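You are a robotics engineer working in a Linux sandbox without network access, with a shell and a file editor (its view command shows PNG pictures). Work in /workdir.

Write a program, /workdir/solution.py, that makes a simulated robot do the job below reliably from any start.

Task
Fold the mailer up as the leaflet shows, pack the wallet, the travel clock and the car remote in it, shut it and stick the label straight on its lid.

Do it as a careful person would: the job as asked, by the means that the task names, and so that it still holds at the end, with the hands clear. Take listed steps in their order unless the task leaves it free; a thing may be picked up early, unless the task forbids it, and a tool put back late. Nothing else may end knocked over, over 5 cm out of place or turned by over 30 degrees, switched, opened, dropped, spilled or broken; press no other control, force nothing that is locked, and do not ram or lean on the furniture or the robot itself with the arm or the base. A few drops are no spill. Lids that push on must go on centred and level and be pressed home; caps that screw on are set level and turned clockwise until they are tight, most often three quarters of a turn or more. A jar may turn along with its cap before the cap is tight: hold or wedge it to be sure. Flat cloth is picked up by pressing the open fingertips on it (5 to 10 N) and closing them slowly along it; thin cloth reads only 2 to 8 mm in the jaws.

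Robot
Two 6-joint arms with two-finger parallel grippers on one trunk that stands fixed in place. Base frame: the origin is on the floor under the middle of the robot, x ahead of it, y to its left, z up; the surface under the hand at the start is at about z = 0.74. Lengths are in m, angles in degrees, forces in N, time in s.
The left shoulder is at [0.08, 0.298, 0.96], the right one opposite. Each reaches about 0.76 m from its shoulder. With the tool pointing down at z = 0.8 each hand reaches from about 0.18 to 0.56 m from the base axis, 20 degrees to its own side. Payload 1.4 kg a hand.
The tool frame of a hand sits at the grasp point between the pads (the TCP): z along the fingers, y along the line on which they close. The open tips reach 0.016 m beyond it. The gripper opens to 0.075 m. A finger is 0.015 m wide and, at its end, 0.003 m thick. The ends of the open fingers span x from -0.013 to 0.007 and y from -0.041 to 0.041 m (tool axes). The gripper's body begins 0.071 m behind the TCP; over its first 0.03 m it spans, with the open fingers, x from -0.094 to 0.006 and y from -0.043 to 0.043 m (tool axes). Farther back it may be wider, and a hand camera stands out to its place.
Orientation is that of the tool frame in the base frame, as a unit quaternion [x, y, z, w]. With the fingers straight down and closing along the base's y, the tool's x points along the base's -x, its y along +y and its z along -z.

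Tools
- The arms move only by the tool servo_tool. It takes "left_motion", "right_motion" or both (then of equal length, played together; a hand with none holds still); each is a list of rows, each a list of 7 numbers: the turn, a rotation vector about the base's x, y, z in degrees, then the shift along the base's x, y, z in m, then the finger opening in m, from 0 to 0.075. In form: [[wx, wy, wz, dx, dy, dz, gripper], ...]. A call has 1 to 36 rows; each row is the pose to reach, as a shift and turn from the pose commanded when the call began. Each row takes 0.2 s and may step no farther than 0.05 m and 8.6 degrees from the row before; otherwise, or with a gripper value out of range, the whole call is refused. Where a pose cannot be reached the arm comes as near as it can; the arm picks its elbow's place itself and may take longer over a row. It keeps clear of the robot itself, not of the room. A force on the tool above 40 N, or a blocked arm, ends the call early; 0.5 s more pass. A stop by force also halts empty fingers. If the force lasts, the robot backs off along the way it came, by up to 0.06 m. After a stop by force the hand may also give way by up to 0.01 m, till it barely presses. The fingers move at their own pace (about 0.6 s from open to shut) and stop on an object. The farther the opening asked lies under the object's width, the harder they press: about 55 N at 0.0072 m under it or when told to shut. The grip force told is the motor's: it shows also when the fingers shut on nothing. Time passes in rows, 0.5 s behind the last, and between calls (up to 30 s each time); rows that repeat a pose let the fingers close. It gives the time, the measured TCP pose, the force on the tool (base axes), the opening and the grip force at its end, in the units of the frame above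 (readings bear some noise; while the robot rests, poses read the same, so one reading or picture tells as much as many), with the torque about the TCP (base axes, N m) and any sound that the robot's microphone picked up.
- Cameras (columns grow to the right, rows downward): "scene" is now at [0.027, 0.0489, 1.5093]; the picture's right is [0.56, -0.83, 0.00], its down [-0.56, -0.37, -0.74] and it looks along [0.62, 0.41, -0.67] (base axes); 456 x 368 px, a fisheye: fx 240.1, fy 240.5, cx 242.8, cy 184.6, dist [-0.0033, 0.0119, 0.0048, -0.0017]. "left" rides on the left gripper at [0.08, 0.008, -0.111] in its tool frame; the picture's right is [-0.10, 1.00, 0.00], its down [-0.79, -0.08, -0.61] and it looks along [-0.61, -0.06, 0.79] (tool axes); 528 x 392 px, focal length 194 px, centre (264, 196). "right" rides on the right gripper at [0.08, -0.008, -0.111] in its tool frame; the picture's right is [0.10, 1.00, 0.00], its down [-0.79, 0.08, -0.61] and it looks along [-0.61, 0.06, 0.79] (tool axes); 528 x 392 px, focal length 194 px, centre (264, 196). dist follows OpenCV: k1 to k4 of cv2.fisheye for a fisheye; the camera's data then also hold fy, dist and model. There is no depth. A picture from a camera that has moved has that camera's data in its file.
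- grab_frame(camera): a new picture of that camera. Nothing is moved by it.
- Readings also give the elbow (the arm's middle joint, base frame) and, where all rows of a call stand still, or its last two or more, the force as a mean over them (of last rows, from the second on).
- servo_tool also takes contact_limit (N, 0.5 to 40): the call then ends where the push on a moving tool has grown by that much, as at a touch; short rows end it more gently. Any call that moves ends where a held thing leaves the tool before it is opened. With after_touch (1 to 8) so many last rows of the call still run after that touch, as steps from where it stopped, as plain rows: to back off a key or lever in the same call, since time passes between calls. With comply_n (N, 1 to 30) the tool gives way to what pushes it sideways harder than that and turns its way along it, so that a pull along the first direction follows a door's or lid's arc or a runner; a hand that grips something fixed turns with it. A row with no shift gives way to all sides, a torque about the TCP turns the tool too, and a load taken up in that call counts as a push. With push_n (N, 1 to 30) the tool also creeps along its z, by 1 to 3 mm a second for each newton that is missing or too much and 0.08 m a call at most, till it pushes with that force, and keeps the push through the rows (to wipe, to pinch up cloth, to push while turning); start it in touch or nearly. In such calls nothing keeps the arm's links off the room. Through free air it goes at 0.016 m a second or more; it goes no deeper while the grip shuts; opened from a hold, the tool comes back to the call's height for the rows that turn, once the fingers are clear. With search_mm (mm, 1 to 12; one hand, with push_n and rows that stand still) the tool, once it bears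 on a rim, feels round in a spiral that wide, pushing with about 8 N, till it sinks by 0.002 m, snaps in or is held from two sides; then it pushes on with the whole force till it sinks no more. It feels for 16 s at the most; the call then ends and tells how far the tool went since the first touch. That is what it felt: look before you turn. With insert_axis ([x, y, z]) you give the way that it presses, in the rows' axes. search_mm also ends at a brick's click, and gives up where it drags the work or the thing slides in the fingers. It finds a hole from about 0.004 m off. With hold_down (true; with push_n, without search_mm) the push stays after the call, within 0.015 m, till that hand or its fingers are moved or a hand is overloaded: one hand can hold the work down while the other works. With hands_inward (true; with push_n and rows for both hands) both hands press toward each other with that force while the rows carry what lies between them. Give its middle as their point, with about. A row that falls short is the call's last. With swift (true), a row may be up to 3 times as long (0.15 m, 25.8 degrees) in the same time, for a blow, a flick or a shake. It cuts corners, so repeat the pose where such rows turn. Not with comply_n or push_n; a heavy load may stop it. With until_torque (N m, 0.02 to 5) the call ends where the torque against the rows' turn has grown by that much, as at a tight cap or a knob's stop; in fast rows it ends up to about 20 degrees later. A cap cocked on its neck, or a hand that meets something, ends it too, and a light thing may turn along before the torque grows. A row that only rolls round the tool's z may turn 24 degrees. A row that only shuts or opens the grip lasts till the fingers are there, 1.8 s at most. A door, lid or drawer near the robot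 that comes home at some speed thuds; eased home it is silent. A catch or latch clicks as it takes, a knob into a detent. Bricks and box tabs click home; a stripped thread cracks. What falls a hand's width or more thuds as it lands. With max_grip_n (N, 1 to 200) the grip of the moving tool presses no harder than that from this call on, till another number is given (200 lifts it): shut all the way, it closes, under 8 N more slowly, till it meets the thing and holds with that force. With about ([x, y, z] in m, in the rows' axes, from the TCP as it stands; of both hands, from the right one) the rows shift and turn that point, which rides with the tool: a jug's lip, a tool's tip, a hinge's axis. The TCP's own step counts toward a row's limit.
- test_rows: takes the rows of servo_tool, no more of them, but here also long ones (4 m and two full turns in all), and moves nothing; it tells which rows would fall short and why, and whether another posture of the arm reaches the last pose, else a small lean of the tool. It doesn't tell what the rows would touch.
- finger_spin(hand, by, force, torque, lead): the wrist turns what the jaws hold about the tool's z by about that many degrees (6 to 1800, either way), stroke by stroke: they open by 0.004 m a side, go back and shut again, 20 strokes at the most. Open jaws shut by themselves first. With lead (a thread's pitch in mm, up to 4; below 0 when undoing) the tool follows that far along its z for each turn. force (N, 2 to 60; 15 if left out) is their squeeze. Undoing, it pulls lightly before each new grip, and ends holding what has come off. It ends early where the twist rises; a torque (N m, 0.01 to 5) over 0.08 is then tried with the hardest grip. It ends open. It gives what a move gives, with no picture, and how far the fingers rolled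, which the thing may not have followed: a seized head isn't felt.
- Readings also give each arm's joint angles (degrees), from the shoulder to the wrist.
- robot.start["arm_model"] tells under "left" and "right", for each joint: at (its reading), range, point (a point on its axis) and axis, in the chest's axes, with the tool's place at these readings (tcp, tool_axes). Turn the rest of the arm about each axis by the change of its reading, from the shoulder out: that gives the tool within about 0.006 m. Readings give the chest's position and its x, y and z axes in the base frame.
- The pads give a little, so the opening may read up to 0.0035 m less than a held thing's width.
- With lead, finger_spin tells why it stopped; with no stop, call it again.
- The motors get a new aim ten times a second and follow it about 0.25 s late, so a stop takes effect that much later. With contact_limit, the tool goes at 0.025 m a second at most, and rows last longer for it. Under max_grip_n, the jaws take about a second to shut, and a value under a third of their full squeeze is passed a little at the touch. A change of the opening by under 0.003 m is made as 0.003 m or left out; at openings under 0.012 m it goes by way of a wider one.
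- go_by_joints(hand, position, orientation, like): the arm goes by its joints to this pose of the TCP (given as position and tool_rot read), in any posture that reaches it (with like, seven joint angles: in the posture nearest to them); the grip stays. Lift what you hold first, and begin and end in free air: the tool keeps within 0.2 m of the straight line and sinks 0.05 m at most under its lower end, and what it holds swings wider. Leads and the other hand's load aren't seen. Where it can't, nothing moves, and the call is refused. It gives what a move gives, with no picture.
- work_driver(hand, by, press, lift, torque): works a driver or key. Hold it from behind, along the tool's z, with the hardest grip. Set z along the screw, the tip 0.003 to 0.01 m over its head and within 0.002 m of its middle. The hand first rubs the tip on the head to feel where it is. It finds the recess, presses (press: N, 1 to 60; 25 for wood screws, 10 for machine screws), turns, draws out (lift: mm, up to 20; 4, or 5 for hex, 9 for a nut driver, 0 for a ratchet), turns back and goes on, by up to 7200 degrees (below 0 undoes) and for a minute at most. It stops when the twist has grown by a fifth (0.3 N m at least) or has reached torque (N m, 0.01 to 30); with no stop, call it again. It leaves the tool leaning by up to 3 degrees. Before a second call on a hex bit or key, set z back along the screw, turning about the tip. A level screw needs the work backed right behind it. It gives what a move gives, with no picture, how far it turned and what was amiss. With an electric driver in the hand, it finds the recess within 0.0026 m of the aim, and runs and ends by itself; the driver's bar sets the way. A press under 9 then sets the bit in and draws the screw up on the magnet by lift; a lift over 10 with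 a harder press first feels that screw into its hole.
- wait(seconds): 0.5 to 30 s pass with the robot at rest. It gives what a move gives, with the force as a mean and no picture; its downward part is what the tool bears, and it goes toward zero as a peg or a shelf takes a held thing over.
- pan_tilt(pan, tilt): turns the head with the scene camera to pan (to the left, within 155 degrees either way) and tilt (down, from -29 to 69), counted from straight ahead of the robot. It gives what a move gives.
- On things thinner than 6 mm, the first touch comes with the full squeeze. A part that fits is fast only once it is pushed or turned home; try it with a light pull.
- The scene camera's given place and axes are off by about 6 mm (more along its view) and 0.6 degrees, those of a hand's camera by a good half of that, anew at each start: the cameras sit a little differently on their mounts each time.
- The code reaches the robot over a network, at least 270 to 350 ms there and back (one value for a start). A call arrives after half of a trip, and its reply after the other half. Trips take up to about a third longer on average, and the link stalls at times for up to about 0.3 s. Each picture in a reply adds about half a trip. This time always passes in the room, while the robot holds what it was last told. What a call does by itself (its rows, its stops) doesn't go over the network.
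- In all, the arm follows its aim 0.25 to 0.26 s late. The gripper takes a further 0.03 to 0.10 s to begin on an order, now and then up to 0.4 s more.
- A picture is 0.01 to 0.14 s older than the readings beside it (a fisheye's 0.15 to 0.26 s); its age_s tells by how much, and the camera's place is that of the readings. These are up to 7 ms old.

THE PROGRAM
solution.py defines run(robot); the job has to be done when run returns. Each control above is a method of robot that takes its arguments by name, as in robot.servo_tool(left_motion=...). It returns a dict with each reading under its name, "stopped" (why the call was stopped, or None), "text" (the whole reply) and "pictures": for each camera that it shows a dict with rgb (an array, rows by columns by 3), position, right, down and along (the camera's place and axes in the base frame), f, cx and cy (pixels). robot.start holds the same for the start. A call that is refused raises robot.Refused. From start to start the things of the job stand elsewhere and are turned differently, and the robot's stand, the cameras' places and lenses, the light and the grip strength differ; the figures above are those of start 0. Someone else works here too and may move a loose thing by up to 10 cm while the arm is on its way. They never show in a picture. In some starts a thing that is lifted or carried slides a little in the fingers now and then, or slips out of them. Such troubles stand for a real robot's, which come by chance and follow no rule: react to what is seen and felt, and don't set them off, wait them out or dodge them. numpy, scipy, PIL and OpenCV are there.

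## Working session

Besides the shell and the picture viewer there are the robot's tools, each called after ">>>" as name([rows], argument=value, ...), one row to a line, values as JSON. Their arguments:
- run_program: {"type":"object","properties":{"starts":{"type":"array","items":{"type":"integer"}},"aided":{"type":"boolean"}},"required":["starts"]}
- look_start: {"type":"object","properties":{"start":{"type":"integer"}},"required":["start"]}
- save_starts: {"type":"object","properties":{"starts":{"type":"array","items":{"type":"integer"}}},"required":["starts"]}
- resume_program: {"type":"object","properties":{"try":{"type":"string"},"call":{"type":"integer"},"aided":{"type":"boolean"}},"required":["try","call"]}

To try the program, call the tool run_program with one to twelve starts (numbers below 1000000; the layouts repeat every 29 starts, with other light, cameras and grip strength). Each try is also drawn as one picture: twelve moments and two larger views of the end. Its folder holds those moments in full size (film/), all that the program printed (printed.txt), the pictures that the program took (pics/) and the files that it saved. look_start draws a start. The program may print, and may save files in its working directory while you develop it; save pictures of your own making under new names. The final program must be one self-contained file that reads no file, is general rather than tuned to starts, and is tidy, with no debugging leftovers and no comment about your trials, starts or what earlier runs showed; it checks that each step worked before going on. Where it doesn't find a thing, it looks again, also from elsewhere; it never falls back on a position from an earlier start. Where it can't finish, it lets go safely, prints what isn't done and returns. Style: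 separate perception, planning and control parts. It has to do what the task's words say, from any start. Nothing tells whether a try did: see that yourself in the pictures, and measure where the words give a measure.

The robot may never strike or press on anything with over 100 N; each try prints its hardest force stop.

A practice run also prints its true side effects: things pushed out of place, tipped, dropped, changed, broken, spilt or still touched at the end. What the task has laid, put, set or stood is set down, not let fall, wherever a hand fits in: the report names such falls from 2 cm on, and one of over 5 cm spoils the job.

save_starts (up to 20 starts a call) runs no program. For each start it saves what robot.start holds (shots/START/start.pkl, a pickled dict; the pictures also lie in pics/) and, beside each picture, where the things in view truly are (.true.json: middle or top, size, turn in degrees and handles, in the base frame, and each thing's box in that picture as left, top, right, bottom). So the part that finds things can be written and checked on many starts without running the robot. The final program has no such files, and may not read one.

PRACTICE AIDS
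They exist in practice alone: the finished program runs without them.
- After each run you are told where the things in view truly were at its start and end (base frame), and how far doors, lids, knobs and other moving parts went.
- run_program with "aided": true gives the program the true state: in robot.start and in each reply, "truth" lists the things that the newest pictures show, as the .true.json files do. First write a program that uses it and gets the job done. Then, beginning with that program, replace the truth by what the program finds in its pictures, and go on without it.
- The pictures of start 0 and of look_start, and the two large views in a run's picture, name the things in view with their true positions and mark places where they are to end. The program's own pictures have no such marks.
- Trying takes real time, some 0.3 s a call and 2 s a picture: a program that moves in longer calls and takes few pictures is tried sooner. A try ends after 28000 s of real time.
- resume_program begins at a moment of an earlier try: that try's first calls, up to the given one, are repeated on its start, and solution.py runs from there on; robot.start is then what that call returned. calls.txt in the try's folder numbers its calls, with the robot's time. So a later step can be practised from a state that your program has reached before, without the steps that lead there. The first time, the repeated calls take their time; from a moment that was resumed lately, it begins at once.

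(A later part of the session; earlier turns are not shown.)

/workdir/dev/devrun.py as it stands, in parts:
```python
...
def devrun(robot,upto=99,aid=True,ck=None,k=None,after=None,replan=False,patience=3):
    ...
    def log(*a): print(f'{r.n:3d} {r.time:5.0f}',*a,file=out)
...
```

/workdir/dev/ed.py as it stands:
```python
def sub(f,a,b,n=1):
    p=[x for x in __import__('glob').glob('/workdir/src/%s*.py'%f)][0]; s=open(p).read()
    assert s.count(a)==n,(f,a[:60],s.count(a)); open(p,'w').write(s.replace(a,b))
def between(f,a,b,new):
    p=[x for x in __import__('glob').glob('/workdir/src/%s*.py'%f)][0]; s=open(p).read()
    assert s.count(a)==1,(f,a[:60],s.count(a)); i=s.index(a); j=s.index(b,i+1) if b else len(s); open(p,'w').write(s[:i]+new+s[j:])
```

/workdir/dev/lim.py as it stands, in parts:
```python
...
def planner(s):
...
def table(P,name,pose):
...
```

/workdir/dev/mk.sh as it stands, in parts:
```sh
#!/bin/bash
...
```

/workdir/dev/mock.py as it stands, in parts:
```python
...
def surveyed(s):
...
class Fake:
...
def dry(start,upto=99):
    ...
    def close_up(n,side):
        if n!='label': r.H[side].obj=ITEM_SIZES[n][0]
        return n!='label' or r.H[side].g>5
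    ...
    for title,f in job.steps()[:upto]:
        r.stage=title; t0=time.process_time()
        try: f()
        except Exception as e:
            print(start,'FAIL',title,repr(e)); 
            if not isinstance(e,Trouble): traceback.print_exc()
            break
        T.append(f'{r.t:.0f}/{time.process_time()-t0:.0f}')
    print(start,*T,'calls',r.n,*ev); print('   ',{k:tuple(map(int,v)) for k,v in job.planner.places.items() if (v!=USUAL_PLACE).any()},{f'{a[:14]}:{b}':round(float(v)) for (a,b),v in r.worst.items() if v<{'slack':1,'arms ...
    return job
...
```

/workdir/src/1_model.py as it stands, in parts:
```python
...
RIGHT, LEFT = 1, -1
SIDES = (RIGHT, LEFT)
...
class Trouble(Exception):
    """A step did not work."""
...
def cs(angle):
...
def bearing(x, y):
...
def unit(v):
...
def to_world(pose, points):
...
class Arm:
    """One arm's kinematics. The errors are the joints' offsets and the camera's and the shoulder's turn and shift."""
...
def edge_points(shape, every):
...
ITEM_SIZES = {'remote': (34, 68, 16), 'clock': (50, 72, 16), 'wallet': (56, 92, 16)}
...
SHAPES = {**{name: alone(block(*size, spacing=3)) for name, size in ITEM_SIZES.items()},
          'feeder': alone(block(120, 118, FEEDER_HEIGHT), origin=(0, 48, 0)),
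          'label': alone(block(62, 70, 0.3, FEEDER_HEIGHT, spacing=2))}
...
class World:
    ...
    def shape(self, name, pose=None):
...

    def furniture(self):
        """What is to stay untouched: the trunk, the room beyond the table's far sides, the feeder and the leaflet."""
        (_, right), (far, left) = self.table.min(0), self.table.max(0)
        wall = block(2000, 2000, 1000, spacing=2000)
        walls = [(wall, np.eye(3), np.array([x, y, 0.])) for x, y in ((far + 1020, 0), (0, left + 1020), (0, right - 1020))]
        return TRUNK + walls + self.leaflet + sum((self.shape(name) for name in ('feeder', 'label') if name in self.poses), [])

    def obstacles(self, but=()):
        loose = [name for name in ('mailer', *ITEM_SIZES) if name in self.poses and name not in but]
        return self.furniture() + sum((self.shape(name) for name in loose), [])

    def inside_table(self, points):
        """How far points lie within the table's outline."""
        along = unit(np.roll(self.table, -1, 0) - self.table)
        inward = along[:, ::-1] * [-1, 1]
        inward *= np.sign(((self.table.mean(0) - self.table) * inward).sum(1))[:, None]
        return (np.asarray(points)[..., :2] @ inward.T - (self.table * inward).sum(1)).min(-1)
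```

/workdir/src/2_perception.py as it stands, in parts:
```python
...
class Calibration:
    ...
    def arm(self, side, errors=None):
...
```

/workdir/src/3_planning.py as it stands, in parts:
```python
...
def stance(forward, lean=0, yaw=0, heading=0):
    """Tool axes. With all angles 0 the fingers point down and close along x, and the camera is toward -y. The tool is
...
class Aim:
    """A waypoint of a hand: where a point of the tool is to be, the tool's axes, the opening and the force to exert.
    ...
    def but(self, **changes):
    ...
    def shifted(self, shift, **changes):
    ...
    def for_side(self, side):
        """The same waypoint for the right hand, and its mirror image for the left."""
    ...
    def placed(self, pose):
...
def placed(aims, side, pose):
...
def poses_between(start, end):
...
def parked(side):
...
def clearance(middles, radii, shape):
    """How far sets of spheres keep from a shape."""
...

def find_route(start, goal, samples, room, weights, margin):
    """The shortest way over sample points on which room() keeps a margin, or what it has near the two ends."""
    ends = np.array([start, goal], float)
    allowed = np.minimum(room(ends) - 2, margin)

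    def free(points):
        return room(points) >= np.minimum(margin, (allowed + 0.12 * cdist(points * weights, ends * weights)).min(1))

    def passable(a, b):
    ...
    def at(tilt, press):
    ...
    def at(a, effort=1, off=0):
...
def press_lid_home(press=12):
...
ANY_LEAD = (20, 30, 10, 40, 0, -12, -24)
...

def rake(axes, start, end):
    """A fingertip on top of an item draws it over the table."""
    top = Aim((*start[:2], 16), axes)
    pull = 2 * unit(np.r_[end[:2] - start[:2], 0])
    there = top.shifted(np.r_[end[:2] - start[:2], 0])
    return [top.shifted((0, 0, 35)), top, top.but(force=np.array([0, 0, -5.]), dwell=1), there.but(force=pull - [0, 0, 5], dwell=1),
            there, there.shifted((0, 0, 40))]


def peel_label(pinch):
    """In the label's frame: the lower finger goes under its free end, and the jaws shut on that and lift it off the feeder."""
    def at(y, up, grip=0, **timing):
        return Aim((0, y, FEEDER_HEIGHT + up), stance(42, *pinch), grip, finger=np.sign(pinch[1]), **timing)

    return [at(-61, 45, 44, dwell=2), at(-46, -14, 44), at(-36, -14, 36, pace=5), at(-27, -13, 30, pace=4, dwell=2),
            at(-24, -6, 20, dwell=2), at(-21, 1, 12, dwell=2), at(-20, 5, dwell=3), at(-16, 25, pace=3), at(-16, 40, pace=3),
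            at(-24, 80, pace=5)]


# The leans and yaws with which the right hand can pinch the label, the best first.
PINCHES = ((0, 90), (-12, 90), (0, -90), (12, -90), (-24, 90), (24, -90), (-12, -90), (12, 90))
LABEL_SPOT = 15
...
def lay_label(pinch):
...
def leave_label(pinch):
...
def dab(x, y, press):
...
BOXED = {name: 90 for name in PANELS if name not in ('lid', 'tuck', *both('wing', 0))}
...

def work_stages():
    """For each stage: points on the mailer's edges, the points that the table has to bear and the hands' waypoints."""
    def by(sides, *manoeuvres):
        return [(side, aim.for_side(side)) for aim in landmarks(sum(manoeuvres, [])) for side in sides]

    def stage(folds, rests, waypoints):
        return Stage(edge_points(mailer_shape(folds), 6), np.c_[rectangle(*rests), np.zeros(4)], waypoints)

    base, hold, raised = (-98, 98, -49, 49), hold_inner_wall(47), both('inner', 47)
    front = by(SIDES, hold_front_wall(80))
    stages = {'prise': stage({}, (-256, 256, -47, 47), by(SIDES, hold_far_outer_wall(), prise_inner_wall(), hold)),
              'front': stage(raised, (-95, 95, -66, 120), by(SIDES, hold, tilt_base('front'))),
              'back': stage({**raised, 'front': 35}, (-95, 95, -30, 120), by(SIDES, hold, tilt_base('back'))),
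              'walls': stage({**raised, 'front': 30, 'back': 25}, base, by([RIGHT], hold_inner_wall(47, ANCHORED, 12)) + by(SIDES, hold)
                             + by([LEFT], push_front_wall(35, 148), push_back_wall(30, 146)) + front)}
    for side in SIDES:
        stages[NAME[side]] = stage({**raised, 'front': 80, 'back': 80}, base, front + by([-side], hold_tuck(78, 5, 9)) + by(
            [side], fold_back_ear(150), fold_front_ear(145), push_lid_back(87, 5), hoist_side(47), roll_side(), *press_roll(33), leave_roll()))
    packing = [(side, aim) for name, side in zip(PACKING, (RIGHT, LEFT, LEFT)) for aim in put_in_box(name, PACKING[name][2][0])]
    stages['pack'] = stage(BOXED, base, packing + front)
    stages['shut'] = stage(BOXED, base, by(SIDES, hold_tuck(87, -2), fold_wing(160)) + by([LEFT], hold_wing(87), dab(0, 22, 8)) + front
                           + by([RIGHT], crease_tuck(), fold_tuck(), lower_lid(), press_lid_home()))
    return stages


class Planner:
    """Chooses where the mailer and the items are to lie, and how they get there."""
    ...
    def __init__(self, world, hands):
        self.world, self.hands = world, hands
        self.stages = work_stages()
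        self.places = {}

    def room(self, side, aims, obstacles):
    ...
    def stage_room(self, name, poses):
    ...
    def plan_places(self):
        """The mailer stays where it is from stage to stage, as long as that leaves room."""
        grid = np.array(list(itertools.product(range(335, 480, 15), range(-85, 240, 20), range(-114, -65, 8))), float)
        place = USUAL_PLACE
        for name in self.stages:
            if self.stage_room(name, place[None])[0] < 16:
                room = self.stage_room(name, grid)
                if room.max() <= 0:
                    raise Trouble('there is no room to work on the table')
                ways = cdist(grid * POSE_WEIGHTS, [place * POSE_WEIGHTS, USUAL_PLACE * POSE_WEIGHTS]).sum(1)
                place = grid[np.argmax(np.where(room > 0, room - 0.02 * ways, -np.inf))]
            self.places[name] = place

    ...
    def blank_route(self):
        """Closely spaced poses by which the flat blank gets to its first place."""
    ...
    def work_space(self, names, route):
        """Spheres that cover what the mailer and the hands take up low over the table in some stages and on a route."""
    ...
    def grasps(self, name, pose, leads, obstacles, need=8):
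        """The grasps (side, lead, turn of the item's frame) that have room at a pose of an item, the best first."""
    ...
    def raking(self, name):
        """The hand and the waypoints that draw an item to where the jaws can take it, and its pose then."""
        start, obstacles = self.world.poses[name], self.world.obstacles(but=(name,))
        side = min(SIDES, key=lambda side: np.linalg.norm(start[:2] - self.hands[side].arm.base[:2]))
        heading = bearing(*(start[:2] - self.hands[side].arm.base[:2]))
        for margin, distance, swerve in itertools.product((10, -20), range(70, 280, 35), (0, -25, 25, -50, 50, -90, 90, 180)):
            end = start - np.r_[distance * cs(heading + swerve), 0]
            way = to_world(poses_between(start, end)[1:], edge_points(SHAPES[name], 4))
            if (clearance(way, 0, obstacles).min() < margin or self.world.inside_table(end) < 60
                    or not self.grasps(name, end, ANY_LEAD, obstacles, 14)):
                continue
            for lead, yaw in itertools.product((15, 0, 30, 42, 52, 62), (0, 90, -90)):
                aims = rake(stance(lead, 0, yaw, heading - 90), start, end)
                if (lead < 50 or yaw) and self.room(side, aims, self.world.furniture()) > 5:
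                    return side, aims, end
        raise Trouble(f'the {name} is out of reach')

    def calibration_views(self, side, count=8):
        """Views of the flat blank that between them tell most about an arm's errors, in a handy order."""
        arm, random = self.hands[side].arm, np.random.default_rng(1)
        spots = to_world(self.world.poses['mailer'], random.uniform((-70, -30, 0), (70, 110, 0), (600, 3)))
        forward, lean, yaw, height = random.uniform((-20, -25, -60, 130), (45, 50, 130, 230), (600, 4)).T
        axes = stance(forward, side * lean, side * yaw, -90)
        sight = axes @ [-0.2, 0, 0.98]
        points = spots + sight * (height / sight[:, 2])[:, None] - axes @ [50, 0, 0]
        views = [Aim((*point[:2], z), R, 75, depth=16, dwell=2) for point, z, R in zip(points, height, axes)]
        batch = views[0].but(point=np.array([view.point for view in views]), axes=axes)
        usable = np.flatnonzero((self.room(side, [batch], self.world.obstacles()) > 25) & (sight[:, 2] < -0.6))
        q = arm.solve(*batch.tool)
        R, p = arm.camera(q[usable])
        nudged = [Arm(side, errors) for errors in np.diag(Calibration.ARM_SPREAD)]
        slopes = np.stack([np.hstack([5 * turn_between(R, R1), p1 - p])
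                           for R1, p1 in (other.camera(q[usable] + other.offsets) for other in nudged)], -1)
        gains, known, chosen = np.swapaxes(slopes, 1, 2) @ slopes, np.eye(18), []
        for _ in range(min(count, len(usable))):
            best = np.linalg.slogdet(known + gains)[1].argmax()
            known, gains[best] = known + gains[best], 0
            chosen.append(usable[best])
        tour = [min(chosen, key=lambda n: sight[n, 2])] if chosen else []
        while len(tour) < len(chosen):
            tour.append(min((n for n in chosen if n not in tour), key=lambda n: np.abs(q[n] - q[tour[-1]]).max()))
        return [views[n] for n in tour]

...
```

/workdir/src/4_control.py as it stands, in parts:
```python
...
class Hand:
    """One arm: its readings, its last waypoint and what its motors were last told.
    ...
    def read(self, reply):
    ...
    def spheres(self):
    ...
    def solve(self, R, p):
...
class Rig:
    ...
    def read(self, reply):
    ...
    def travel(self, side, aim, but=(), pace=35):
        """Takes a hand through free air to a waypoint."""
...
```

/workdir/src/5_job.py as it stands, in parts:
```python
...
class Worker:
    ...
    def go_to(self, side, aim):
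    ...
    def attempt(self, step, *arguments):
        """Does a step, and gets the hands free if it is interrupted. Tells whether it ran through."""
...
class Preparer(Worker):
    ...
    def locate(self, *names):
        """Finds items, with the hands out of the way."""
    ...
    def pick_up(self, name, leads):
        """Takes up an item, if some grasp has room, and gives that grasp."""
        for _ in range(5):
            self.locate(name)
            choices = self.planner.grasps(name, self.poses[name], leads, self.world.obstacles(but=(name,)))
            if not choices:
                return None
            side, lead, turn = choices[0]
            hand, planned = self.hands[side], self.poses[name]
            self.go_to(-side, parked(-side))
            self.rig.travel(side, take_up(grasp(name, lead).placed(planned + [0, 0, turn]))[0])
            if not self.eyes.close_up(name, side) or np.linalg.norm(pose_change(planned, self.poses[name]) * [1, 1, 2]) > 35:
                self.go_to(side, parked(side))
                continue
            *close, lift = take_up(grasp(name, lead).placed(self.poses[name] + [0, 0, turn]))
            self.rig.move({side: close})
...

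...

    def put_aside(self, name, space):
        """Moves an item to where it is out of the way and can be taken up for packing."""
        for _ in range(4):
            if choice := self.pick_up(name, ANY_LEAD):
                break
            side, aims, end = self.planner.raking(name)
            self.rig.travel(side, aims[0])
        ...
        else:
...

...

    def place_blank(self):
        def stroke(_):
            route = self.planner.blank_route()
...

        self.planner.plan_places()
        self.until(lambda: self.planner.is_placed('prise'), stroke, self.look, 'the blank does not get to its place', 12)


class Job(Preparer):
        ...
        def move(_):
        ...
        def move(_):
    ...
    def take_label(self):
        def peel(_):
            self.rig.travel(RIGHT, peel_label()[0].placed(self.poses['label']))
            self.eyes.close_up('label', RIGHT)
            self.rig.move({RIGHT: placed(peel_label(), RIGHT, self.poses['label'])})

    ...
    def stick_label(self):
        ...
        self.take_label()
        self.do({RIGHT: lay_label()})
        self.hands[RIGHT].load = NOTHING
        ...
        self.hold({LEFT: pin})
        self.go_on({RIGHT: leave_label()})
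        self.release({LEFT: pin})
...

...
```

```bash
cd /workdir; grep -n -i "rak" -A6 runs/115_start24/dev.txt | cut -c1-220 | head -40; cat dev/devrun.py
```

```text
7: 71   133 > raking remote
8- 77   166 close remote True 0.8 scene err [-2.6 -4.   6.8] err [ 1.3 -2.  -0.3]
9- 79   173 > carry remote 1 [ 475. -297.    6.] w 33.2
10- 83   185 > drag_stroke [ 371.  110. -121.] [410.  35. -90.]
11- 91   210 look [] [404.  46. -94.] moved [-6. 11. -4.] true  | est  | err [1.  1.9 0.1]  sh 0.95 0.1s 
12- 91   210 places {'prise': (410, 35, -90), 'front': (410, 35, -90), 'back': (410, 35, -90), 'walls': (410, 35, -90), 'right': (380, 35, -82), 'left': (380, -5, -98), 'pack': (425, 35, -90), 'shut': (410, -25, -98)}
13- 91   210 == 3 raise the inner walls
--
67:354  1002 > raking clock
68-360  1023 close clock True 0.84 scene err [ 4.5  4.3 -5.7] err [0.3 1.2 0.6]
69-362  1030 > carry clock -1 [547. 352.   6.] w 49.1
70-370  1052 look [] [424.  28. -89.] moved [-1. -1.  0.] true  | est ba=88 fr=89 | err [ 0.4  1.5 -0.3] rt=5 ri=-5 sh 0.67 0.1s 
71-371  1052 in box clock False 0.0 [-318.9  123.2    8. ] -55 tilt 0 [0.74, 0.756]
72-376  1069 close clock True 0.67 scene err [ 3.3  4.3 -1.2] err [ 3.2  3.2 -0. ]
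73-378  1075 > carry clock -1 [432.  58.  92.] w 49.1
"""dev run: logs, compares vision with the truth, may put the truth in its place, checkpoints"""
import os,traceback
TN={'mailer front wall':'front','mailer back wall':'back','mailer lid':'lid','mailer tuck flap':'tuck'}
for _s in('left','right'): TN.update({f'mailer {_s} outer wall':f'{_s} outer',f'mailer {_s} wall top':f'{_s} top',f'mailer {_s} inner wall':f'{_s} inner',f'mailer {_s} lid wing':f'{_s} wing',f'mailer {_s} back ear':f'{_s} back ear',f'mailer {_s} front ear':f'{_s} front ear'})
TI={'wallet':'wallet','clock':'travel clock','remote':'car remote','label':'label','mailer':'mailer'}
def short(n): return ''.join(w[0] for w in n.split()) if ' ' in n else n[:2]
Aim.stay=0; Rig.gentle=set()
def devrun(robot,upto=99,aid=True,ck=None,k=None,after=None,replan=False,patience=3):
    r=W.Rec(robot); out=open('dev.txt','w',buffering=1); S={'G':None,'k':0}
    def log(*a): print(f'{r.n:3d} {r.time:5.0f}',*a,file=out)
    r.log=log
    if ck:
        job,S=pickle.load(open(ck,'rb')); job.rig.robot=r; job.planner.stages=work_stages(); r.n=S['n']; S['k']=S['k'] if k is None else k; replan and job.planner.plan_places()
    else: job=Job(r)
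    def tp(n):
        t=r.truth.get(TI[n])
        if not t: return None
        p=np.array([1000*t['centre'][0],1000*t['centre'][1],t['yaw']-90*(n in ITEM_SIZES)])
        if S['G'] is not None:
            a,b=S['G']; p=np.r_[to_world(a,to_local(b,p*[1,1,0]))[:2],p[2]+a[2]-b[2]]
        return p
    def tf(since): return {TN[n]:t['now'] for n,t in r.truth.items() if n in TN and t['at']>=since}
    def fs(F): return ' '.join(f'{short(n)}={v:.0f}' for n,v in F.items() if abs(v)>2.5 and not (job.folds[n]==90 and abs(v-90)<6.5 and ' ' in n and 'wing' not in n))
    def track(self,pictures,scans):
        before=(job.poses['mailer'].copy(),dict(job.folds),set(job.world.loose)); t0=time.process_time(); ok=TRACK(self,pictures,scans); F=tf(r.n-2); P=tp('mailer')
        r.mark('look',dict(before=before,scans={k:list(v) for k,v in scans.items()},pose=P,folds=F,got=(job.poses['mailer'],dict(job.folds)),holds=list(job.holds),places=[(p.axes,p.origin,p.tint) for p in pictures],arms=[np.concatenate(x) for x in zip(*(h.spheres() for h in job.hands.values()))],table=job.world.table))
        if P is None: log('look',ok,job.poses['mailer'].round(),f'sh {self.share:.2f}',fs(job.folds)); return ok
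        d=pose_change(P,job.poses['mailer']); bad={n:job.folds[n]-v for n,v in F.items() if abs(job.folds[n]-v)>4}
        log('look',list(scans),P.round(),'moved',pose_change(before[0],P).round(),'true',fs(F),'| est',fs({n:job.folds[n] for n in {*scans,*job.world.loose} if n not in F}),'| err',d.round(1),fs(bad),f'sh {self.share:.2f} {time.process_time()-t0:.1f}s','' if ok else 'LOST')
        if aid:
            if np.abs(d*[1,1,2]).max()>3: job.poses['mailer']=P
            job.folds.update({n:F[n] for n in bad}); ok=True
        CK(); return ok
    def CK():
        S['n']=r.n; job.rig.robot=None; st=job.planner.stages; job.planner.stages=None; pickle.dump((job,S),open(f'cl{r.n}.pkl','wb')); job.rig.robot=r; job.planner.stages=st
    job.__class__.CK=staticmethod(CK)
    def close(self,name,side):
        b=job.poses[name]; ok=CLOSE(self,name,side); P=tp(name)
        if P is not None:
            e=lambda p:(lambda d:np.r_[d[:2],wrap(d[2],180)].round(1))(pose_change(P,p)); log('close',name,ok,round(float(self.score),2),'scene err',e(b),'err',e(job.poses[name]))
        return ok
    TRACK,CLOSE=Eyes.track_mailer,Eyes.close_up; Eyes.track_mailer=track; Eyes.close_up=close
    def traced(cls,name,f=lambda *a:a):
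        g=getattr(cls,name)
        def h(self,*a,**k):
            log('>',name,*f(*a)); return g(self,*a,**k)
        setattr(cls,name,h)
    traced(Worker,'back_off'); traced(Preparer,'put_aside',lambda n,s:[n]); traced(Preparer,'carry',lambda n,s,a:[n,s,a[1].point.round(),'w',round(job.hands[s].width,1)]); traced(Planner,'raking'); traced(Planner,'drag_stroke',lambda ro:[ro[0].round(),ro[-1].round()])
    SIB,FSL=Eyes.sees_in_box,Eyes.find_stuck_label
    def rel(n):
        L,M=r.truth.get(TI[n]),r.truth['mailer']
        if L and r.n-L['at']<4: return to_local(np.array([1000*M['centre'][0],1000*M['centre'][1],M['yaw']]),np.array(L['centre'])*1000-TABLE_TOP).round(1),round(wrap(L['yaw']-M['yaw'],180)),'tilt',L.get('tilt'),L.get('foot_top_z')
        return ('unseen',)
    def sib(self,n): ok=SIB(self,n); log('in box',n,ok,round(float(self.score),2),*rel(n)); return ok
    def fsl(self,g): x=FSL(self,g); log('label',None if x is None else pose_change(g,x).round(1),round(float(self.score),2),*rel('label')); return x
    Eyes.sees_in_box,Eyes.find_stuck_label=sib,fsl
    TRIM=Rig.trim; BO=Worker.back_off; S.setdefault('bo',0)
    def trim(self,side,d,**k):
        h=self.hands[side]; a=(d@h.miss()).round(1); f=np.linalg.norm(h.aim.force); t=fs(tf(r.n)); TRIM(self,side,d,**k); log('   trim',a,'>',(d@h.miss()).round(1),f'F {f:.1f}>{np.linalg.norm(h.aim.force):.1f}',t,'>',fs(tf(r.n)))
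    Rig.trim=trim
    def attempt(self,step,*a):
        try: step(*a); return True
        except Trouble as e:
            log('   INTERRUPTED',e); S['bo']+=1
            if S['bo']>patience: raise RuntimeError('too many interruptions')
            self.back_off(); return False
    Worker.attempt=attempt
    steps=job.steps(); res='OK'
    try:
        for k in range(S['k'],min(upto,len(steps))):
            title,f=steps[k]; S.update(k=k,n=r.n); job.rig.robot=None; pickle.dump((job,S),open(f'ck{k}.pkl','wb')); job.rig.robot=r; log('==',k,title)
            job.insist(f)
            if k==1:
                T=tp('mailer'); log('cal',job.eyes.misfits.round(1),job.eyes.calibration.errors.round(1),len(job.eyes.calibration.placings))
                if T is not None: S['G']=(job.poses['mailer'].copy(),T); log('gauge',pose_change(T,job.poses['mailer']).round(1))
            if k==2: log('places',{k:tuple(map(int,v)) for k,v in job.planner.places.items()})
        if after: after(job,r,log)
    except Exception as e:
        res=f'FAIL {title}: {e!r}'; log(res,traceback.format_exc() if not isinstance(e,Trouble) else '')
    try: job.back_off(); job.eyes.pictures('scene',*SIDES); log('end',' '.join(f'{short(n)}={v:.0f}' for n,v in tf(r.n-2).items()),*rel('label')); job.park()
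    except Exception as e: log('park',repr(e))
    print(res,round(r.time)); log('END',res)

def snap(job,r,log,tag,side=None,cams=('scene',)):
    job.eyes.pictures(*cams); F={TN[n]:t['now'] for n,t in r.truth.items() if n in TN and t['at']>=r.n-len(cams)+1}; tab=''
    if side and job.folds[part(side,'outer')]!=90 and all(part(side,n) in F for n in('outer','top','inner')):
        o,t,i=(F[part(side,n)] for n in('outer','top','inner')); tab='tab '+str(([98,1.5]+72*cs(o)+6*cs(o+t)+73*cs(o+t+i)).round(1))
    log(tag,' '.join(f'{short(n)}={v:.0f}' for n,v in F.items() if abs(v)>2.5 and not(job.folds[n]==90 and ' ' in n and 'wing' not in n)),tab,*(() if side is None else ('miss',(job.hands[side].miss()@frame(job.poses['mailer'])[0]).round(1),'w',round(job.hands[side].width,1),r.last[NAME[side]+'_gripper_force'],r.last[NAME[side]+'_contact_force'])))
```

```bash
cd /workdir; python - <<'E'
exec(open('/workdir/dev/ed.py').read())
between(3,"        for margin, distance, swerve in itertools.product((10, -20)","    def calibration_views",'''        slants = [stance(lead, 0, side * yaw, heading - 90 + side * swing)
                  for lead, yaw, swing in itertools.product((15, 0, 30, 42, 52, 58, 62), (0, -90, 90), (0, -12, -24))]
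        slants = [axes for axes in slants if is_off_table(rake(axes, start, start)[1])]
        for margin, distance, swerve in itertools.product((10, -20), range(70, 280, 35), (0, -25, 25, -50, 50, -90, 90, 180)):
            end = start - np.r_[distance * cs(heading + swerve), 0]
            way = to_world(poses_between(start, end)[1:], edge_points(SHAPES[name], 4))
            if (clearance(way, 0, obstacles).min() < margin or self.world.inside_table(end) < 60
                    or not self.grasps(name, end, ANY_LEAD, obstacles, 14)):
                continue
            room = self.room(side, rake(np.array(slants), start, end), obstacles).clip(max=18)
            if room.max() > 5:
                return side, slants[room.argmax()], end
        raise Trouble(f'the {name} is out of reach')

''')
sub(3,'''"""The hand and the waypoints that draw an item to where the jaws can take it, and its pose then."""''','''"""The hand and its axes with which an item can be drawn to where the jaws can take it, and its pose then."""''')
sub(3,'''def find_route(start''','''def is_off_table(aim):
    R, p = aim.tool
    return (Arm.HAND[:, :3] @ R[Z] + p[Z] - Arm.HAND[:, 3]).min() > 12


def find_route(start''')
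sub(3,"def work_stages():","def work_stages(pinch):")
sub(3,", press_lid_home()))",", press_lid_home(), lay_label(pinch), leave_label(pinch)))")
sub(3,"PINCHES = ((0, 90), (-12, 90), (0, -90), (12, -90), (-24, 90), (24, -90), (-12, -90), (12, 90))","PINCHES = ((0, 90), (-12, 90), (-24, 90), (12, 90), (12, -90), (0, -90), (24, -90))")
sub(3,'''        self.stages = work_stages()
        self.places = {}
''','''        self.pinch, self.stages, self.places = None, {}, {}
''')
sub(3,'''        grid = np.array(list(itertools.product(range(335, 480, 15)''','''        label, others = self.world.poses['label'], self.world.furniture(but=('feeder', 'label'))
        self.pinch = max(PINCHES, key=lambda pinch: min(self.room(RIGHT, placed(peel_label(pinch), RIGHT, label), others), 14))
        self.stages = work_stages(self.pinch)
        grid = np.array(list(itertools.product(range(335, 480, 15)''')
sub(1,"    def furniture(self):","    def shapes(self, names, but):\n        return sum((self.shape(name) for name in names if name in self.poses and name not in but), [])\n\n    def furniture(self, but=()):")
sub(1,"sum((self.shape(name) for name in ('feeder', 'label') if name in self.poses), [])","self.shapes(('feeder', 'label'), but)")
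between(1,"        loose = [name for name in ('mailer', *ITEM_SIZES)","    def inside_table","        return self.furniture() + self.shapes(('mailer', *ITEM_SIZES), but)\n\n")
between(5,"            side, aims, end = self.planner.raking(name)","        else:\n            raise Trouble(f'the {name} is out of reach')","            self.draw_near(name)\n")
sub(5,"    def put_aside(self, name, space):",'''    def draw_near(self, name):
        """Rakes in an item that no grasp can get at."""
        side, axes, end = self.planner.raking(name)
        planned = self.poses[name]
        self.rig.travel(side, rake(axes, planned, end)[0].but(dwell=2))
        if self.eyes.close_up(name, side):
            self.rig.move({side: rake(axes, self.poses[name], end)})
            self.poses[name] = end
        self.go_to(side, parked(side))

    def put_aside(self, name, space):''')
sub(5,"        for _ in range(4):\n            if choice := self.pick_up(name, ANY_LEAD):","        for _ in range(5):\n            if choice := self.pick_up(name, ANY_LEAD):")
sub(5,'''            self.rig.travel(RIGHT, peel_label()[0].placed(self.poses['label']))
''','''            aims = peel_label(self.planner.pinch)
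            self.rig.travel(RIGHT, aims[0].placed(self.poses['label']))
''')
sub(5,"placed(peel_label(), RIGHT","placed(aims, RIGHT")
sub(5,"lay_label()","lay_label(self.planner.pinch)")
sub(5,"leave_label()","leave_label(self.planner.pinch)")
s=open('/workdir/dev/devrun.py').read()
s=s.replace("job.planner.stages=work_stages();","job.planner.pinch=getattr(job.planner,'pinch',(0,90)); job.planner.stages=work_stages(job.planner.pinch or (0,90));")
s=s.replace("log('places',{","log('places',job.planner.pinch,{")
open('/workdir/dev/devrun.py','w').write(s)
s=open('/workdir/dev/mock.py').read()
s=s.replace("if n!='label': r.H[side].obj=ITEM_SIZES[n][0]","if n!='label' and r.H[side].g>5: r.H[side].obj=ITEM_SIZES[n][0]").replace("print('   ',{k","print('   ',job.planner.pinch,{k")
open('/workdir/dev/mock.py','w').write(s)
E
cd dev; (python mock.py 13 10 22 1 > m1.txt 2>&1 & python mock.py 16 5 3 27 > m2.txt 2>&1; wait); cat m1.txt m2.txt
```

```text
Interrupted: the remote is out of reach.
Interrupted: the remote is out of reach.
Interrupted: the remote is out of reach.
Interrupted: the remote is out of reach.
Interrupted: the remote is out of reach.
Interrupted: the remote is out of reach.
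13 FAIL pack the remote Trouble('the remote does not get into the box')
13 9/0 88/1 113/3 211/0 334/1 402/1 608/1 775/5 calls 205 drag raki raki raki raki raki raki
    (-12, 90) {'right': (395, 15, -90), 'left': (395, 15, -90), 'pack': (425, 35, -90), 'shut': (410, 15, -90)} {}
The label is on the lid, turned by 0 degrees.
10 9/0 80/1 149/8 248/0 371/1 439/1 645/2 825/4 970/4 1012/0 1057/6 1169/1 1241/0 1353/3 calls 304 clo>[426. 373.] wal>[576. 275.] drag raki rem>[ 520. -200.] rem>[432.  -3.] clo>[432.  63.] wal>[425.  29.]
    (12, -90) {'right': (380, 35, -82), 'left': (380, 15, -98), 'pack': (425, 35, -90), 'shut': (380, -5, -82)} {'fold the wings:slack': 1, 'shut the lid:slack': 1, 'shut the lid:F0r': 0, 'shut the lid:F0l': -10, 'stick the labe:F5r': 3, 'stick the labe:F6r': -7}
The label is on the lid, turned by 0 degrees.
22 11/0 88/1 113/5 212/0 335/1 403/1 609/2 789/4 906/2 949/1 990/1 1102/1 1174/0 1285/2 calls 288 drag rem>[ 345. -225.] rem>[432.  -3.] clo>[432.  63.] wal>[425.  29.]
    (12, -90) {'right': (380, 35, -82), 'left': (380, 15, -98), 'pack': (425, 35, -90), 'shut': (380, -5, -82)} {'fold the wings:slack': 1, 'shut the lid:slack': 1, 'shut the lid:F0r': 0, 'shut the lid:F0l': -10, 'stick the labe:F5r': 3, 'stick the labe:F6r': -7}
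The label is on the lid, turned by 0 degrees.
1 11/0 94/1 163/8 262/0 385/1 453/1 659/2 839/4 915/1 958/2 999/1 1110/1 1182/0 1287/1 calls 289 wal>[349. 379.] clo>[500. 379.] drag rem>[432.  -3.] clo>[432.  63.] wal>[425.  29.]
    (0, 90) {'right': (380, 35, -82), 'left': (380, 15, -98), 'pack': (425, 35, -90), 'shut': (410, 15, -90)} {'find the thing:F3l': -88, 'measure the ar:F3l': -89, 'lay the blank :F3l': -88, 'raise the inne:F3l': -88, 'break the long:F3l': -88, 'build the righ:F3l': -88, 'build the left:F3l': -88, 'pack the remot:F3l': -88, 'pack the clock:F3l': -88, 'pack the walle:F3l': -88, 'stick the labe:F6r': -8}
Interrupted: the remote is out of reach.
Interrupted: the remote is out of reach.
Interrupted: the remote is out of reach.
Interrupted: the remote is out of reach.
Interrupted: the remote is out of reach.
Interrupted: the remote is out of reach.
16 FAIL pack the remote Trouble('the remote does not get into the box')
16 9/0 88/1 112/3 211/0 334/1 402/1 607/2 774/5 calls 205 drag raki raki raki raki raki raki
    (0, 90) {'right': (395, 15, -90), 'left': (395, 15, -90), 'pack': (425, 35, -90), 'shut': (410, 15, -90)} {}
The label is on the lid, turned by 0 degrees.
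5 9/0 87/1 111/5 210/0 333/1 401/1 607/2 787/4 910/3 955/1 997/1 1107/1 1179/0 1285/3 calls 287 drag rem>[ 575. -221.] rem>[432.  -3.] clo>[432.  63.] wal>[425.  29.]
    (-24, 90) {'right': (380, 35, -82), 'left': (380, 15, -98), 'pack': (425, 35, -90), 'shut': (410, 15, -90)} {'find the thing:F3l': 2, 'measure the ar:F3l': 2, 'raise the inne:F3l': 1, 'break the long:F3l': 1, 'build the righ:F3l': 1, 'build the left:F3l': 1, 'pack the remot:F3l': 1, 'pack the clock:F3l': 1, 'pack the walle:F3l': 1, 'stick the labe:F5r': 3, 'stick the labe:F6r': -7, 'stick the labe:arms': -7}
The label is on the lid, turned by 0 degrees.
3 11/0 84/1 133/7 231/0 354/1 422/1 629/2 808/4 884/0 967/2 1008/1 1118/1 1190/0 1297/2 calls 293 wal>[363. 426.] drag rem>[432.  -3.] clo>[370. 300.] clo>[432.  63.] wal>[425.  29.]
    (-24, 90) {'right': (380, 35, -82), 'left': (380, 15, -98), 'pack': (425, 35, -90), 'shut': (410, 15, -90)} {'find the thing:F3l': -24, 'measure the ar:F3l': -25, 'lay the blank :F3l': -25, 'raise the inne:F3l': -25, 'break the long:F3l': -25, 'build the righ:F3l': -25, 'build the left:F3l': -25, 'pack the remot:F3l': -25, 'pack the clock:F3l': -25, 'pack the walle:F3l': -25, 'stick the labe:F6r': -7, 'stick the labe:arms': -7}
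The label is on the lid, turned by 0 degrees.
27 8/0 84/1 190/12 289/0 412/1 480/1 686/2 866/4 942/1 985/1 1027/1 1138/1 1210/0 1313/1 calls 295 raki clo>[549. 454.] raki rem>[ 475. -297.] drag rem>[432.  -3.] clo>[432.  63.] wal>[425.  29.]
    (0, 90) {'right': (380, 35, -82), 'left': (380, 15, -98), 'pack': (425, 35, -90), 'shut': (410, 15, -90)} {'stick the labe:F5r': 3, 'stick the labe:F6r': -7}
```

```bash
cd /workdir/dev; cat > l4.py <<'E'
from ld import *
import mock
H={k:Hand(k) for k in SIDES}
w=mock.surveyed(10); pl=Planner(w,H)
grid = np.array(list(itertools.product(range(335, 480, 15), range(-85, 240, 20), range(-114, -65, 4))), float)
for p in ((0,90),(-12,90),(12,-90),(0,-90),(24,-90),(18,-90),(30,-90)):
    pl.stages=work_stages(p); r=pl.stage_room('shut',grid); o=np.argsort(-r)[:5]
    # arms
    pose=grid[o[0]]; a=[x.for_side(1).placed(pose) for x in lay_label(p)[-1:]+leave_label(p)]; b=[x.for_side(-1).placed(pose) for x in dab(10-LABEL_SPOT,22,8)]
    S=lambda s,x:H[s].arm.spheres(H[s].arm.solve(*x.tool),x.grip)
    d=min((cdist(S(1,x)[0],S(-1,y)[0])-S(1,x)[1][:,None]-S(-1,y)[1]).min() for x in a for y in b)
    print(p,[(tuple(grid[i].astype(int).tolist()),round(r[i])) for i in o],'arms',round(d))
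E
python l4.py; cat > l5.py <<'E'
from ld import *
import mock
H={k:Hand(k) for k in SIDES}
for s in (13,16):
    w=mock.surveyed(s); pl=Planner(w,H); w.poses['mailer']=np.array([425,35,-90.]); w.folds.update(BOXED); name='remote'
    start=w.poses[name]; obs=w.obstacles(but=(name,)); side=1; heading=bearing(*(start[:2]-H[1].arm.base[:2]))
    P=list(itertools.product((15, 0, 30, 42, 52, 58, 62), (0, -90, 90), (0, -12, -24)))
    P=[p for p in P if is_off_table(rake(stance(p[0],0,p[1],heading-90+p[2]),start,start)[1])]
    sl=np.array([stance(p[0],0,p[1],heading-90+p[2]) for p in P])
    for distance,swerve in itertools.product(range(70,280,35),(0,-25,25,50)):
        end=start-np.r_[distance*cs(heading+swerve),0]; way=to_world(poses_between(start,end)[1:],edge_points(SHAPES[name],4))
        r=pl.room(side,rake(sl,start,end),obs); r2=pl.room(side,rake(sl,start,end),w.furniture())
        print(s,distance,swerve,end.round(),round(clearance(way,0,obs).min()),pl.grasps(name,end,ANY_LEAD,obs,14)[:1],P[r.argmax()],round(r.max()),P[r2.argmax()],round(r2.max()))
E
python l5.py
```

```text
(0, 90) [((410, -5, -90), 16), ((410, 15, -90), 16), ((410, -25, -90), 16), ((410, -25, -94), 15), ((410, 35, -90), 14)] arms 30
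(-12, 90) [((410, -5, -90), 16), ((410, 15, -90), 16), ((410, -25, -90), 16), ((410, -25, -94), 15), ((410, 35, -90), 14)] arms 27
(12, -90) [((380, -45, -86), 3), ((395, -25, -86), 3), ((410, -5, -86), 3), ((380, -5, -82), 3), ((365, 35, -78), 3)] arms 30
(0, -90) [((350, 115, -90), 0), ((365, 75, -94), 0), ((335, -25, -106), 0), ((335, -25, -78), 0), ((335, 15, -78), 0)] arms 30
(24, -90) [((410, -25, -90), 16), ((410, -45, -90), 13), ((410, -5, -90), 11), ((425, -25, -90), 11), ((425, -5, -90), 11)] arms 30
(18, -90) [((410, -45, -90), 13), ((425, -25, -90), 11), ((395, -5, -86), 8), ((395, -25, -86), 8), ((380, 15, -82), 8)] arms 30
(30, -90) [((410, -5, -90), 16), ((410, -25, -90), 16), ((410, 15, -90), 15), ((410, -45, -90), 13), ((425, -25, -90), 11)] arms 30
13 70 0 [ 666. -104.  -82.] 137 [] (58, -90, 0) 27 (58, -90, -12) 35
13 70 -25 [664. -73. -82.] 152 [] (62, -90, 0) 18 (58, -90, -12) 35
13 70 25 [ 682. -130.  -82.] 122 [] (52, -90, 0) 22 (62, -90, -24) 31
13 70 50 [ 707. -147.  -82.] 127 [] (52, -90, -12) 29 (52, -90, -12) 29
13 105 0 [ 633. -114.  -82.] 116 [] (52, -90, -12) 22 (58, -90, -24) 35
13 105 -25 [629. -69. -82.] 117 [] (52, -90, 0) 5 (58, -90, -12) 35
13 105 25 [ 656. -154.  -82.] 88 [(1, 40, 0)] (52, -90, -24) 5 (58, -90, -24) 5
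13 105 50 [ 694. -179.  -82.] 98 [] (52, 90, 0) 8 (52, 90, 0) 11
13 140 0 [ 600. -125.  -82.] 100 [] (42, -90, -12) 4 (58, -90, -24) 35
13 140 -25 [594. -65. -82.] 83 [] (15, -90, 0) -1 (58, -90, -12) 35
13 140 25 [ 631. -177.  -82.] 55 [(1, 30, 0)] (15, 0, 0) -1 (62, 90, -24) 1
13 140 50 [ 680. -212.  -82.] 73 [] (15, 0, 0) -1 (15, 0, 0) -1
13 175 0 [ 567. -136.  -82.] 81 [(1, 20, 0)] (52, -90, 0) 7 (58, -90, -24) 35
13 175 -25 [559. -61. -82.] 48 [] (15, -90, 0) -1 (58, -90, -12) 35
13 175 25 [ 605. -201.  -82.] 27 [] (15, 0, 0) -1 (15, 0, 0) -1
13 175 50 [ 667. -244.  -82.] 50 [] (15, 0, 0) -1 (15, 0, 0) -1
13 210 0 [ 533. -147.  -82.] 67 [(1, 10, 0)] (52, -90, 0) 13 (58, -90, -24) 35
13 210 -25 [525. -56. -82.] 13 [] (0, -90, 0) -1 (58, -90, -12) 35
13 210 25 [ 579. -225.  -82.] 7 [] (15, 0, -12) -1 (15, 0, -12) -1
13 210 50 [ 654. -277.  -82.] 27 [] (15, -90, 0) -1 (15, -90, 0) -1
13 245 0 [ 500. -157.  -82.] 65 [] (62, -90, 0) 14 (58, -90, -24) 35
13 245 -25 [490. -52. -82.] -1 [] (0, 0, -12) -11 (58, -90, -12) 35
13 245 25 [ 554. -249.  -82.] -10 [] (15, 90, -24) -1 (62, 90, -24) 0
13 245 50 [ 641. -309.  -82.] 4 [] (15, 90, -24) -1 (15, 90, -24) -1
16 70 0 [ 684. -109.   28.] 106 [] (62, -90, -12) 19 (62, -90, -24) 31
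16 70 -25 [682. -79.  28.] 135 [] (62, -90, 0) 19 (62, -90, -12) 32
16 70 25 [ 699. -136.   28.] 86 [] (52, -90, -24) 15 (62, -90, -24) 22
16 70 50 [ 724. -153.   28.] 88 [] (52, -90, -24) 5 (52, -90, -24) 5
16 105 0 [ 651. -120.   28.] 92 [] (58, -90, -12) 21 (62, -90, -24) 31
16 105 -25 [647. -74.  28.] 135 [] (58, -90, 0) 16 (62, -90, -12) 32
16 105 25 [ 673. -159.   28.] 55 [] (15, 0, 0) -1 (15, 0, 0) -1
16 105 50 [ 710. -186.   28.] 58 [] (15, 0, 0) -1 (15, 0, 0) -1
16 140 0 [ 617. -130.   28.] 81 [] (52, -90, -12) 7 (62, -90, -24) 27
16 140 -25 [612. -69.  28.] 106 [] (15, -90, 0) -1 (62, -90, -12) 32
16 140 25 [ 647. -183.   28.] 29 [] (15, 0, 0) -1 (15, 0, 0) -1
16 140 50 [ 696. -218.   28.] 31 [] (15, 90, 0) -1 (15, 90, 0) -1
16 175 0 [ 584. -140.   28.] 70 [] (15, 0, 0) -1 (62, -90, -24) 24
16 175 -25 [578. -65.  28.] 71 [] (15, -90, 0) -1 (62, -90, -12) 32
16 175 25 [ 621. -206.   28.] 5 [] (15, 0, 0) -1 (15, 0, 0) -1
16 175 50 [ 683. -250.   28.] 5 [] (52, 90, -24) -8 (52, 90, -24) -8
16 210 0 [ 550. -150.   28.] 60 [] (62, -90, 0) 5 (62, -90, -24) 31
16 210 -25 [543. -60.  28.] 37 [] (15, -90, -12) -1 (62, -90, -12) 32
16 210 25 [ 595. -229.   28.] -16 [] (15, 90, -12) -1 (58, 90, -12) 2
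16 210 50 [ 669. -282.   28.] -14 [] (15, 90, 0) -23 (15, 90, 0) -23
16 245 0 [ 517. -161.   28.] 55 [] (62, -90, 0) 23 (62, -90, -12) 32
16 245 -25 [508. -55.  28.] 2 [] (0, 0, -24) -6 (62, -90, -12) 32
16 245 25 [ 569. -253.   28.] -16 [] (58, 90, -24) -12 (62, 90, -24) -12
16 245 50 [ 655. -314.   28.] -16 [] (15, 90, -24) -30 (15, 90, -24) -30
```

```bash
cd /workdir; python - <<'E'
exec(open('/workdir/dev/ed.py').read())
between(3,"        for margin, distance, swerve in itertools.product((10, -20)","    def calibration_views",'''        part_way = None
        for margin, distance, swerve in itertools.product((10, -20), range(70, 350, 35), (0, -12, 12, -25, 25, -50, 50, -90, 90, 180)):
            end = start - np.r_[distance * cs(heading + swerve), 0]
            way = to_world(poses_between(start, end)[1:], edge_points(SHAPES[name], 4))
            if clearance(way, 0, obstacles).min() < margin or self.world.inside_table(end) < 60:
                continue
            room = self.room(side, rake(np.array(slants), start, end), obstacles).clip(max=18)
            if room.max() > 5 and self.grasps(name, end, ANY_LEAD, obstacles, 14):
                return side, slants[room.argmax()], end
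            if room.max() > 5 and margin > 0 and abs(swerve) < 30 and distance < 150:
                part_way = side, slants[room.argmax()], end
        if part_way is None:
            raise Trouble(f'the {name} is out of reach')
        return part_way

''')
sub(3,'''"""The hand and its axes with which an item can be drawn to where the jaws can take it, and its pose then."""''','''"""The hand and its axes that draw an item to where the jaws can take it, or else nearer, and its pose then."""''')
between(3,"def rake(axes, start, end):","def peel_label",'''def rake(axes, start, end):
    """A fingertip on top of an item draws it over the table."""
    top, way = Aim((*start[:2], 16), axes), np.r_[end[:2] - start[:2], 0]
    pulls = [top.shifted(share * way, force=2 * unit(way) - [0, 0, 5]) for share in np.linspace(0, 1, 6)[1:]]
    return [top.shifted((0, 0, 35)), top, top.but(force=np.array([0, 0, -5.]), dwell=1), *pulls, pulls[-1].but(dwell=1),
            top.shifted(way), top.shifted(way + [0, 0, 40])]


''')
sub(3,"PINCHES = ((0, 90), (-12, 90), (-24, 90), (12, 90), (12, -90), (0, -90), (24, -90))","PINCHES = ((0, 90), (24, -90), (18, -90), (-12, 90), (12, 90), (16, -90), (12, -90))")
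sub(3,"label), others), 14))","label), others), 11))")
sub(5,"    def place_blank(self):\n",'''    def fetch_far_items(self):
        """Brings in what is beyond the jaws' reach, while the box is not yet in the way of that."""
        self.locate(*ITEM_SIZES)
        for name in ITEM_SIZES:
            if not self.planner.grasps(name, self.poses[name], ANY_LEAD, self.world.furniture()):
                self.attempt(self.put_aside, name, self.planner.work_space(self.planner.stages, self.planner.blank_route()))

    def place_blank(self):
''')
sub(5,"        self.planner.plan_places()\n","        self.planner.plan_places()\n        self.fetch_far_items()\n")
E
cd dev; (python mock.py 13 10 22 4 12 9 24 > m1.txt 2>&1 & python mock.py 16 5 3 27 8 20 > m2.txt 2>&1; wait); cat m1.txt m2.txt | grep -v "label is on" | sed "s/'[a-z ]*:F3l': -\?[0-9]*,\? \?//g"
```

```text
13 9/0 88/1 197/18 295/0 418/1 486/1 691/1 859/4 934/1 978/6 1022/2 1133/1 1204/0 1309/1 calls 292 raki rem>[ 404. -326.] raki clo>[604. 382.] drag rem>[432.  -3.] clo>[432.  63.] wal>[425.  29.]
    (0, 90) {'right': (395, 15, -90), 'left': (395, 15, -90), 'pack': (425, 35, -90), 'shut': (410, 15, -90)} {'stick the labe:F6r': -7}
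10 9/0 80/1 189/9 288/0 411/1 479/1 685/1 865/4 942/1 984/0 1029/5 1142/1 1213/0 1321/2 calls 298 raki rem>[ 576. -227.] clo>[426. 373.] wal>[576. 275.] drag rem>[432.  -3.] clo>[432.  63.] wal>[425.  29.]
    (16, -90) {'right': (380, 35, -82), 'left': (380, 15, -98), 'pack': (425, 35, -90), 'shut': (410, -45, -90)} {'stick the labe:F5r': 3, 'stick the labe:F6r': -7}
22 11/0 88/1 113/5 212/0 335/1 403/1 609/2 789/4 906/2 949/0 990/1 1103/1 1174/0 1281/2 calls 287 drag rem>[ 345. -225.] rem>[432.  -3.] clo>[432.  63.] wal>[425.  29.]
    (18, -90) {'right': (380, 35, -82), 'left': (380, 15, -98), 'pack': (425, 35, -90), 'shut': (410, -45, -90)} {'stick the labe:F5r': 3, 'stick the labe:F6r': -7}
4 9/0 87/1 129/9 218/0 343/1 411/1 617/2 797/4 873/1 915/0 958/2 1068/1 1140/0 1244/1 calls 280 raki rem>[ 478. -296.] rem>[432.  -3.] clo>[432.  63.] wal>[425.  29.]
    (0, 90) {'right': (380, 35, -82), 'left': (380, 15, -98), 'pack': (425, 35, -90), 'shut': (410, 15, -90)} {'stick the labe:F5r': 3, 'stick the labe:F6r': -7}
12 8/0 84/1 194/16 294/0 443/1 511/1 718/1 898/3 973/1 1019/2 1061/1 1172/1 1244/0 1347/1 calls 305 raki clo>[529. 600.] wal>[401. 551.] rem>[ 430. -294.] drag rem>[432.  -3.] clo>[432.  63.] wal>[425.  29.]
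    (0, 90) {'prise': (395, 35, -98), 'front': (395, 35, -98), 'back': (395, 35, -98), 'walls': (395, 95, -90), 'right': (380, 75, -82), 'left': (380, 15, -98), 'pack': (425, 35, -90), 'shut': (410, 15, -90)} {'stick the labe:F5r': 4, 'stick the labe:F6r': -7}
9 8/0 83/1 132/4 230/0 353/1 421/1 627/1 794/4 870/1 919/2 962/2 1073/1 1145/0 1249/1 calls 281 rem>[ 551. -227.] drag rem>[432.  -3.] clo>[432.  63.] wal>[425.  29.]
    (0, 90) {'right': (395, 15, -90), 'left': (395, 15, -90), 'pack': (425, 35, -90), 'shut': (410, 15, -90)} {'stick the labe:F5r': 3, 'stick the labe:F6r': -8}
24 8/0 92/1 198/10 296/0 419/1 487/1 694/1 873/4 949/1 993/6 1041/3 1151/1 1223/0 1326/1 calls 296 raki clo>[600. 404.] raki rem>[ 500. -297.] drag rem>[432.  -3.] clo>[432.  63.] wal>[425.  29.]
    (0, 90) {'right': (380, 35, -82), 'left': (380, 15, -98), 'pack': (425, 35, -90), 'shut': (410, 15, -90)} {'stick the labe:F6r': 3, 'stick the labe:F7r': -7}
16 9/0 88/1 160/11 258/0 381/1 449/1 654/1 822/4 897/1 940/1 1029/4 1140/1 1211/0 1315/1 calls 295 raki rem>[ 454. -300.] drag rem>[432.  -3.] clo>[432.  63.] wal>[578. 459.] wal>[425.  29.]
    (0, 90) {'right': (395, 15, -90), 'left': (395, 15, -90), 'pack': (425, 35, -90), 'shut': (410, 15, -90)} {'stick the labe:F5r': 3, 'stick the labe:F6r': -7}
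5 9/0 87/1 111/5 210/0 333/1 401/1 607/1 787/4 910/3 955/1 997/1 1108/1 1180/0 1289/2 calls 287 drag rem>[ 575. -221.] rem>[432.  -3.] clo>[432.  63.] wal>[425.  29.]
    (24, -90) {'right': (380, 35, -82), 'left': (380, 15, -98), 'pack': (425, 35, -90), 'shut': (410, -25, -90)} {'stick the labe:F6r': -8}
3 11/0 84/1 133/7 231/0 354/1 422/1 629/1 808/4 884/0 967/2 1008/1 1120/1 1191/0 1300/2 calls 293 wal>[363. 426.] drag rem>[432.  -3.] clo>[370. 300.] clo>[432.  63.] wal>[425.  29.]
    (24, -90) {'right': (380, 35, -82), 'left': (380, 15, -98), 'pack': (425, 35, -90), 'shut': (410, -25, -90)} {'stick the labe:F5r': 3, 'stick the labe:F6r': -7}
27 8/0 84/1 190/10 289/0 412/1 480/1 686/1 866/4 942/1 985/1 1027/1 1138/1 1210/0 1313/1 calls 296 raki rem>[ 480. -294.] raki clo>[549. 454.] drag rem>[432.  -3.] clo>[432.  63.] wal>[425.  29.]
    (0, 90) {'right': (380, 35, -82), 'left': (380, 15, -98), 'pack': (425, 35, -90), 'shut': (410, 15, -90)} {'stick the labe:F5r': 3, 'stick the labe:F6r': -7}
8 9/0 86/1 209/7 308/0 431/1 499/1 705/2 885/4 962/1 1007/7 1049/2 1160/1 1231/0 1336/1 calls 298 wal>[476. 452.] drag drag drag rem>[432.  -3.] clo>[432.  63.] wal>[425.  29.]
    (0, 90) {'right': (380, 35, -82), 'left': (380, 15, -98), 'pack': (425, 35, -90), 'shut': (410, 15, -90)} {'stick the labe:F6r': 3, 'stick the labe:F7r': -8}
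20 11/0 89/1 174/10 273/0 424/1 492/1 702/1 882/4 958/1 1004/2 1051/2 1161/1 1233/0 1336/1 calls 301 raki clo>[582. 549.] rem>[ 401. -325.] drag rem>[432.  -3.] clo>[432.  63.] wal>[425.  29.]
    (0, 90) {'prise': (350, 55, -90), 'front': (395, 115, -98), 'back': (395, 115, -98), 'walls': (395, 95, -90), 'right': (395, -45, -90), 'left': (380, -5, -98), 'pack': (425, 35, -90), 'shut': (410, 15, -90)} {'stick the labe:F6r': 3, 'stick the labe:F7r': -7}
```

```bash
cd /workdir; dev/mk.sh "aid=False,patience=6"
```

```text
(no output)
```

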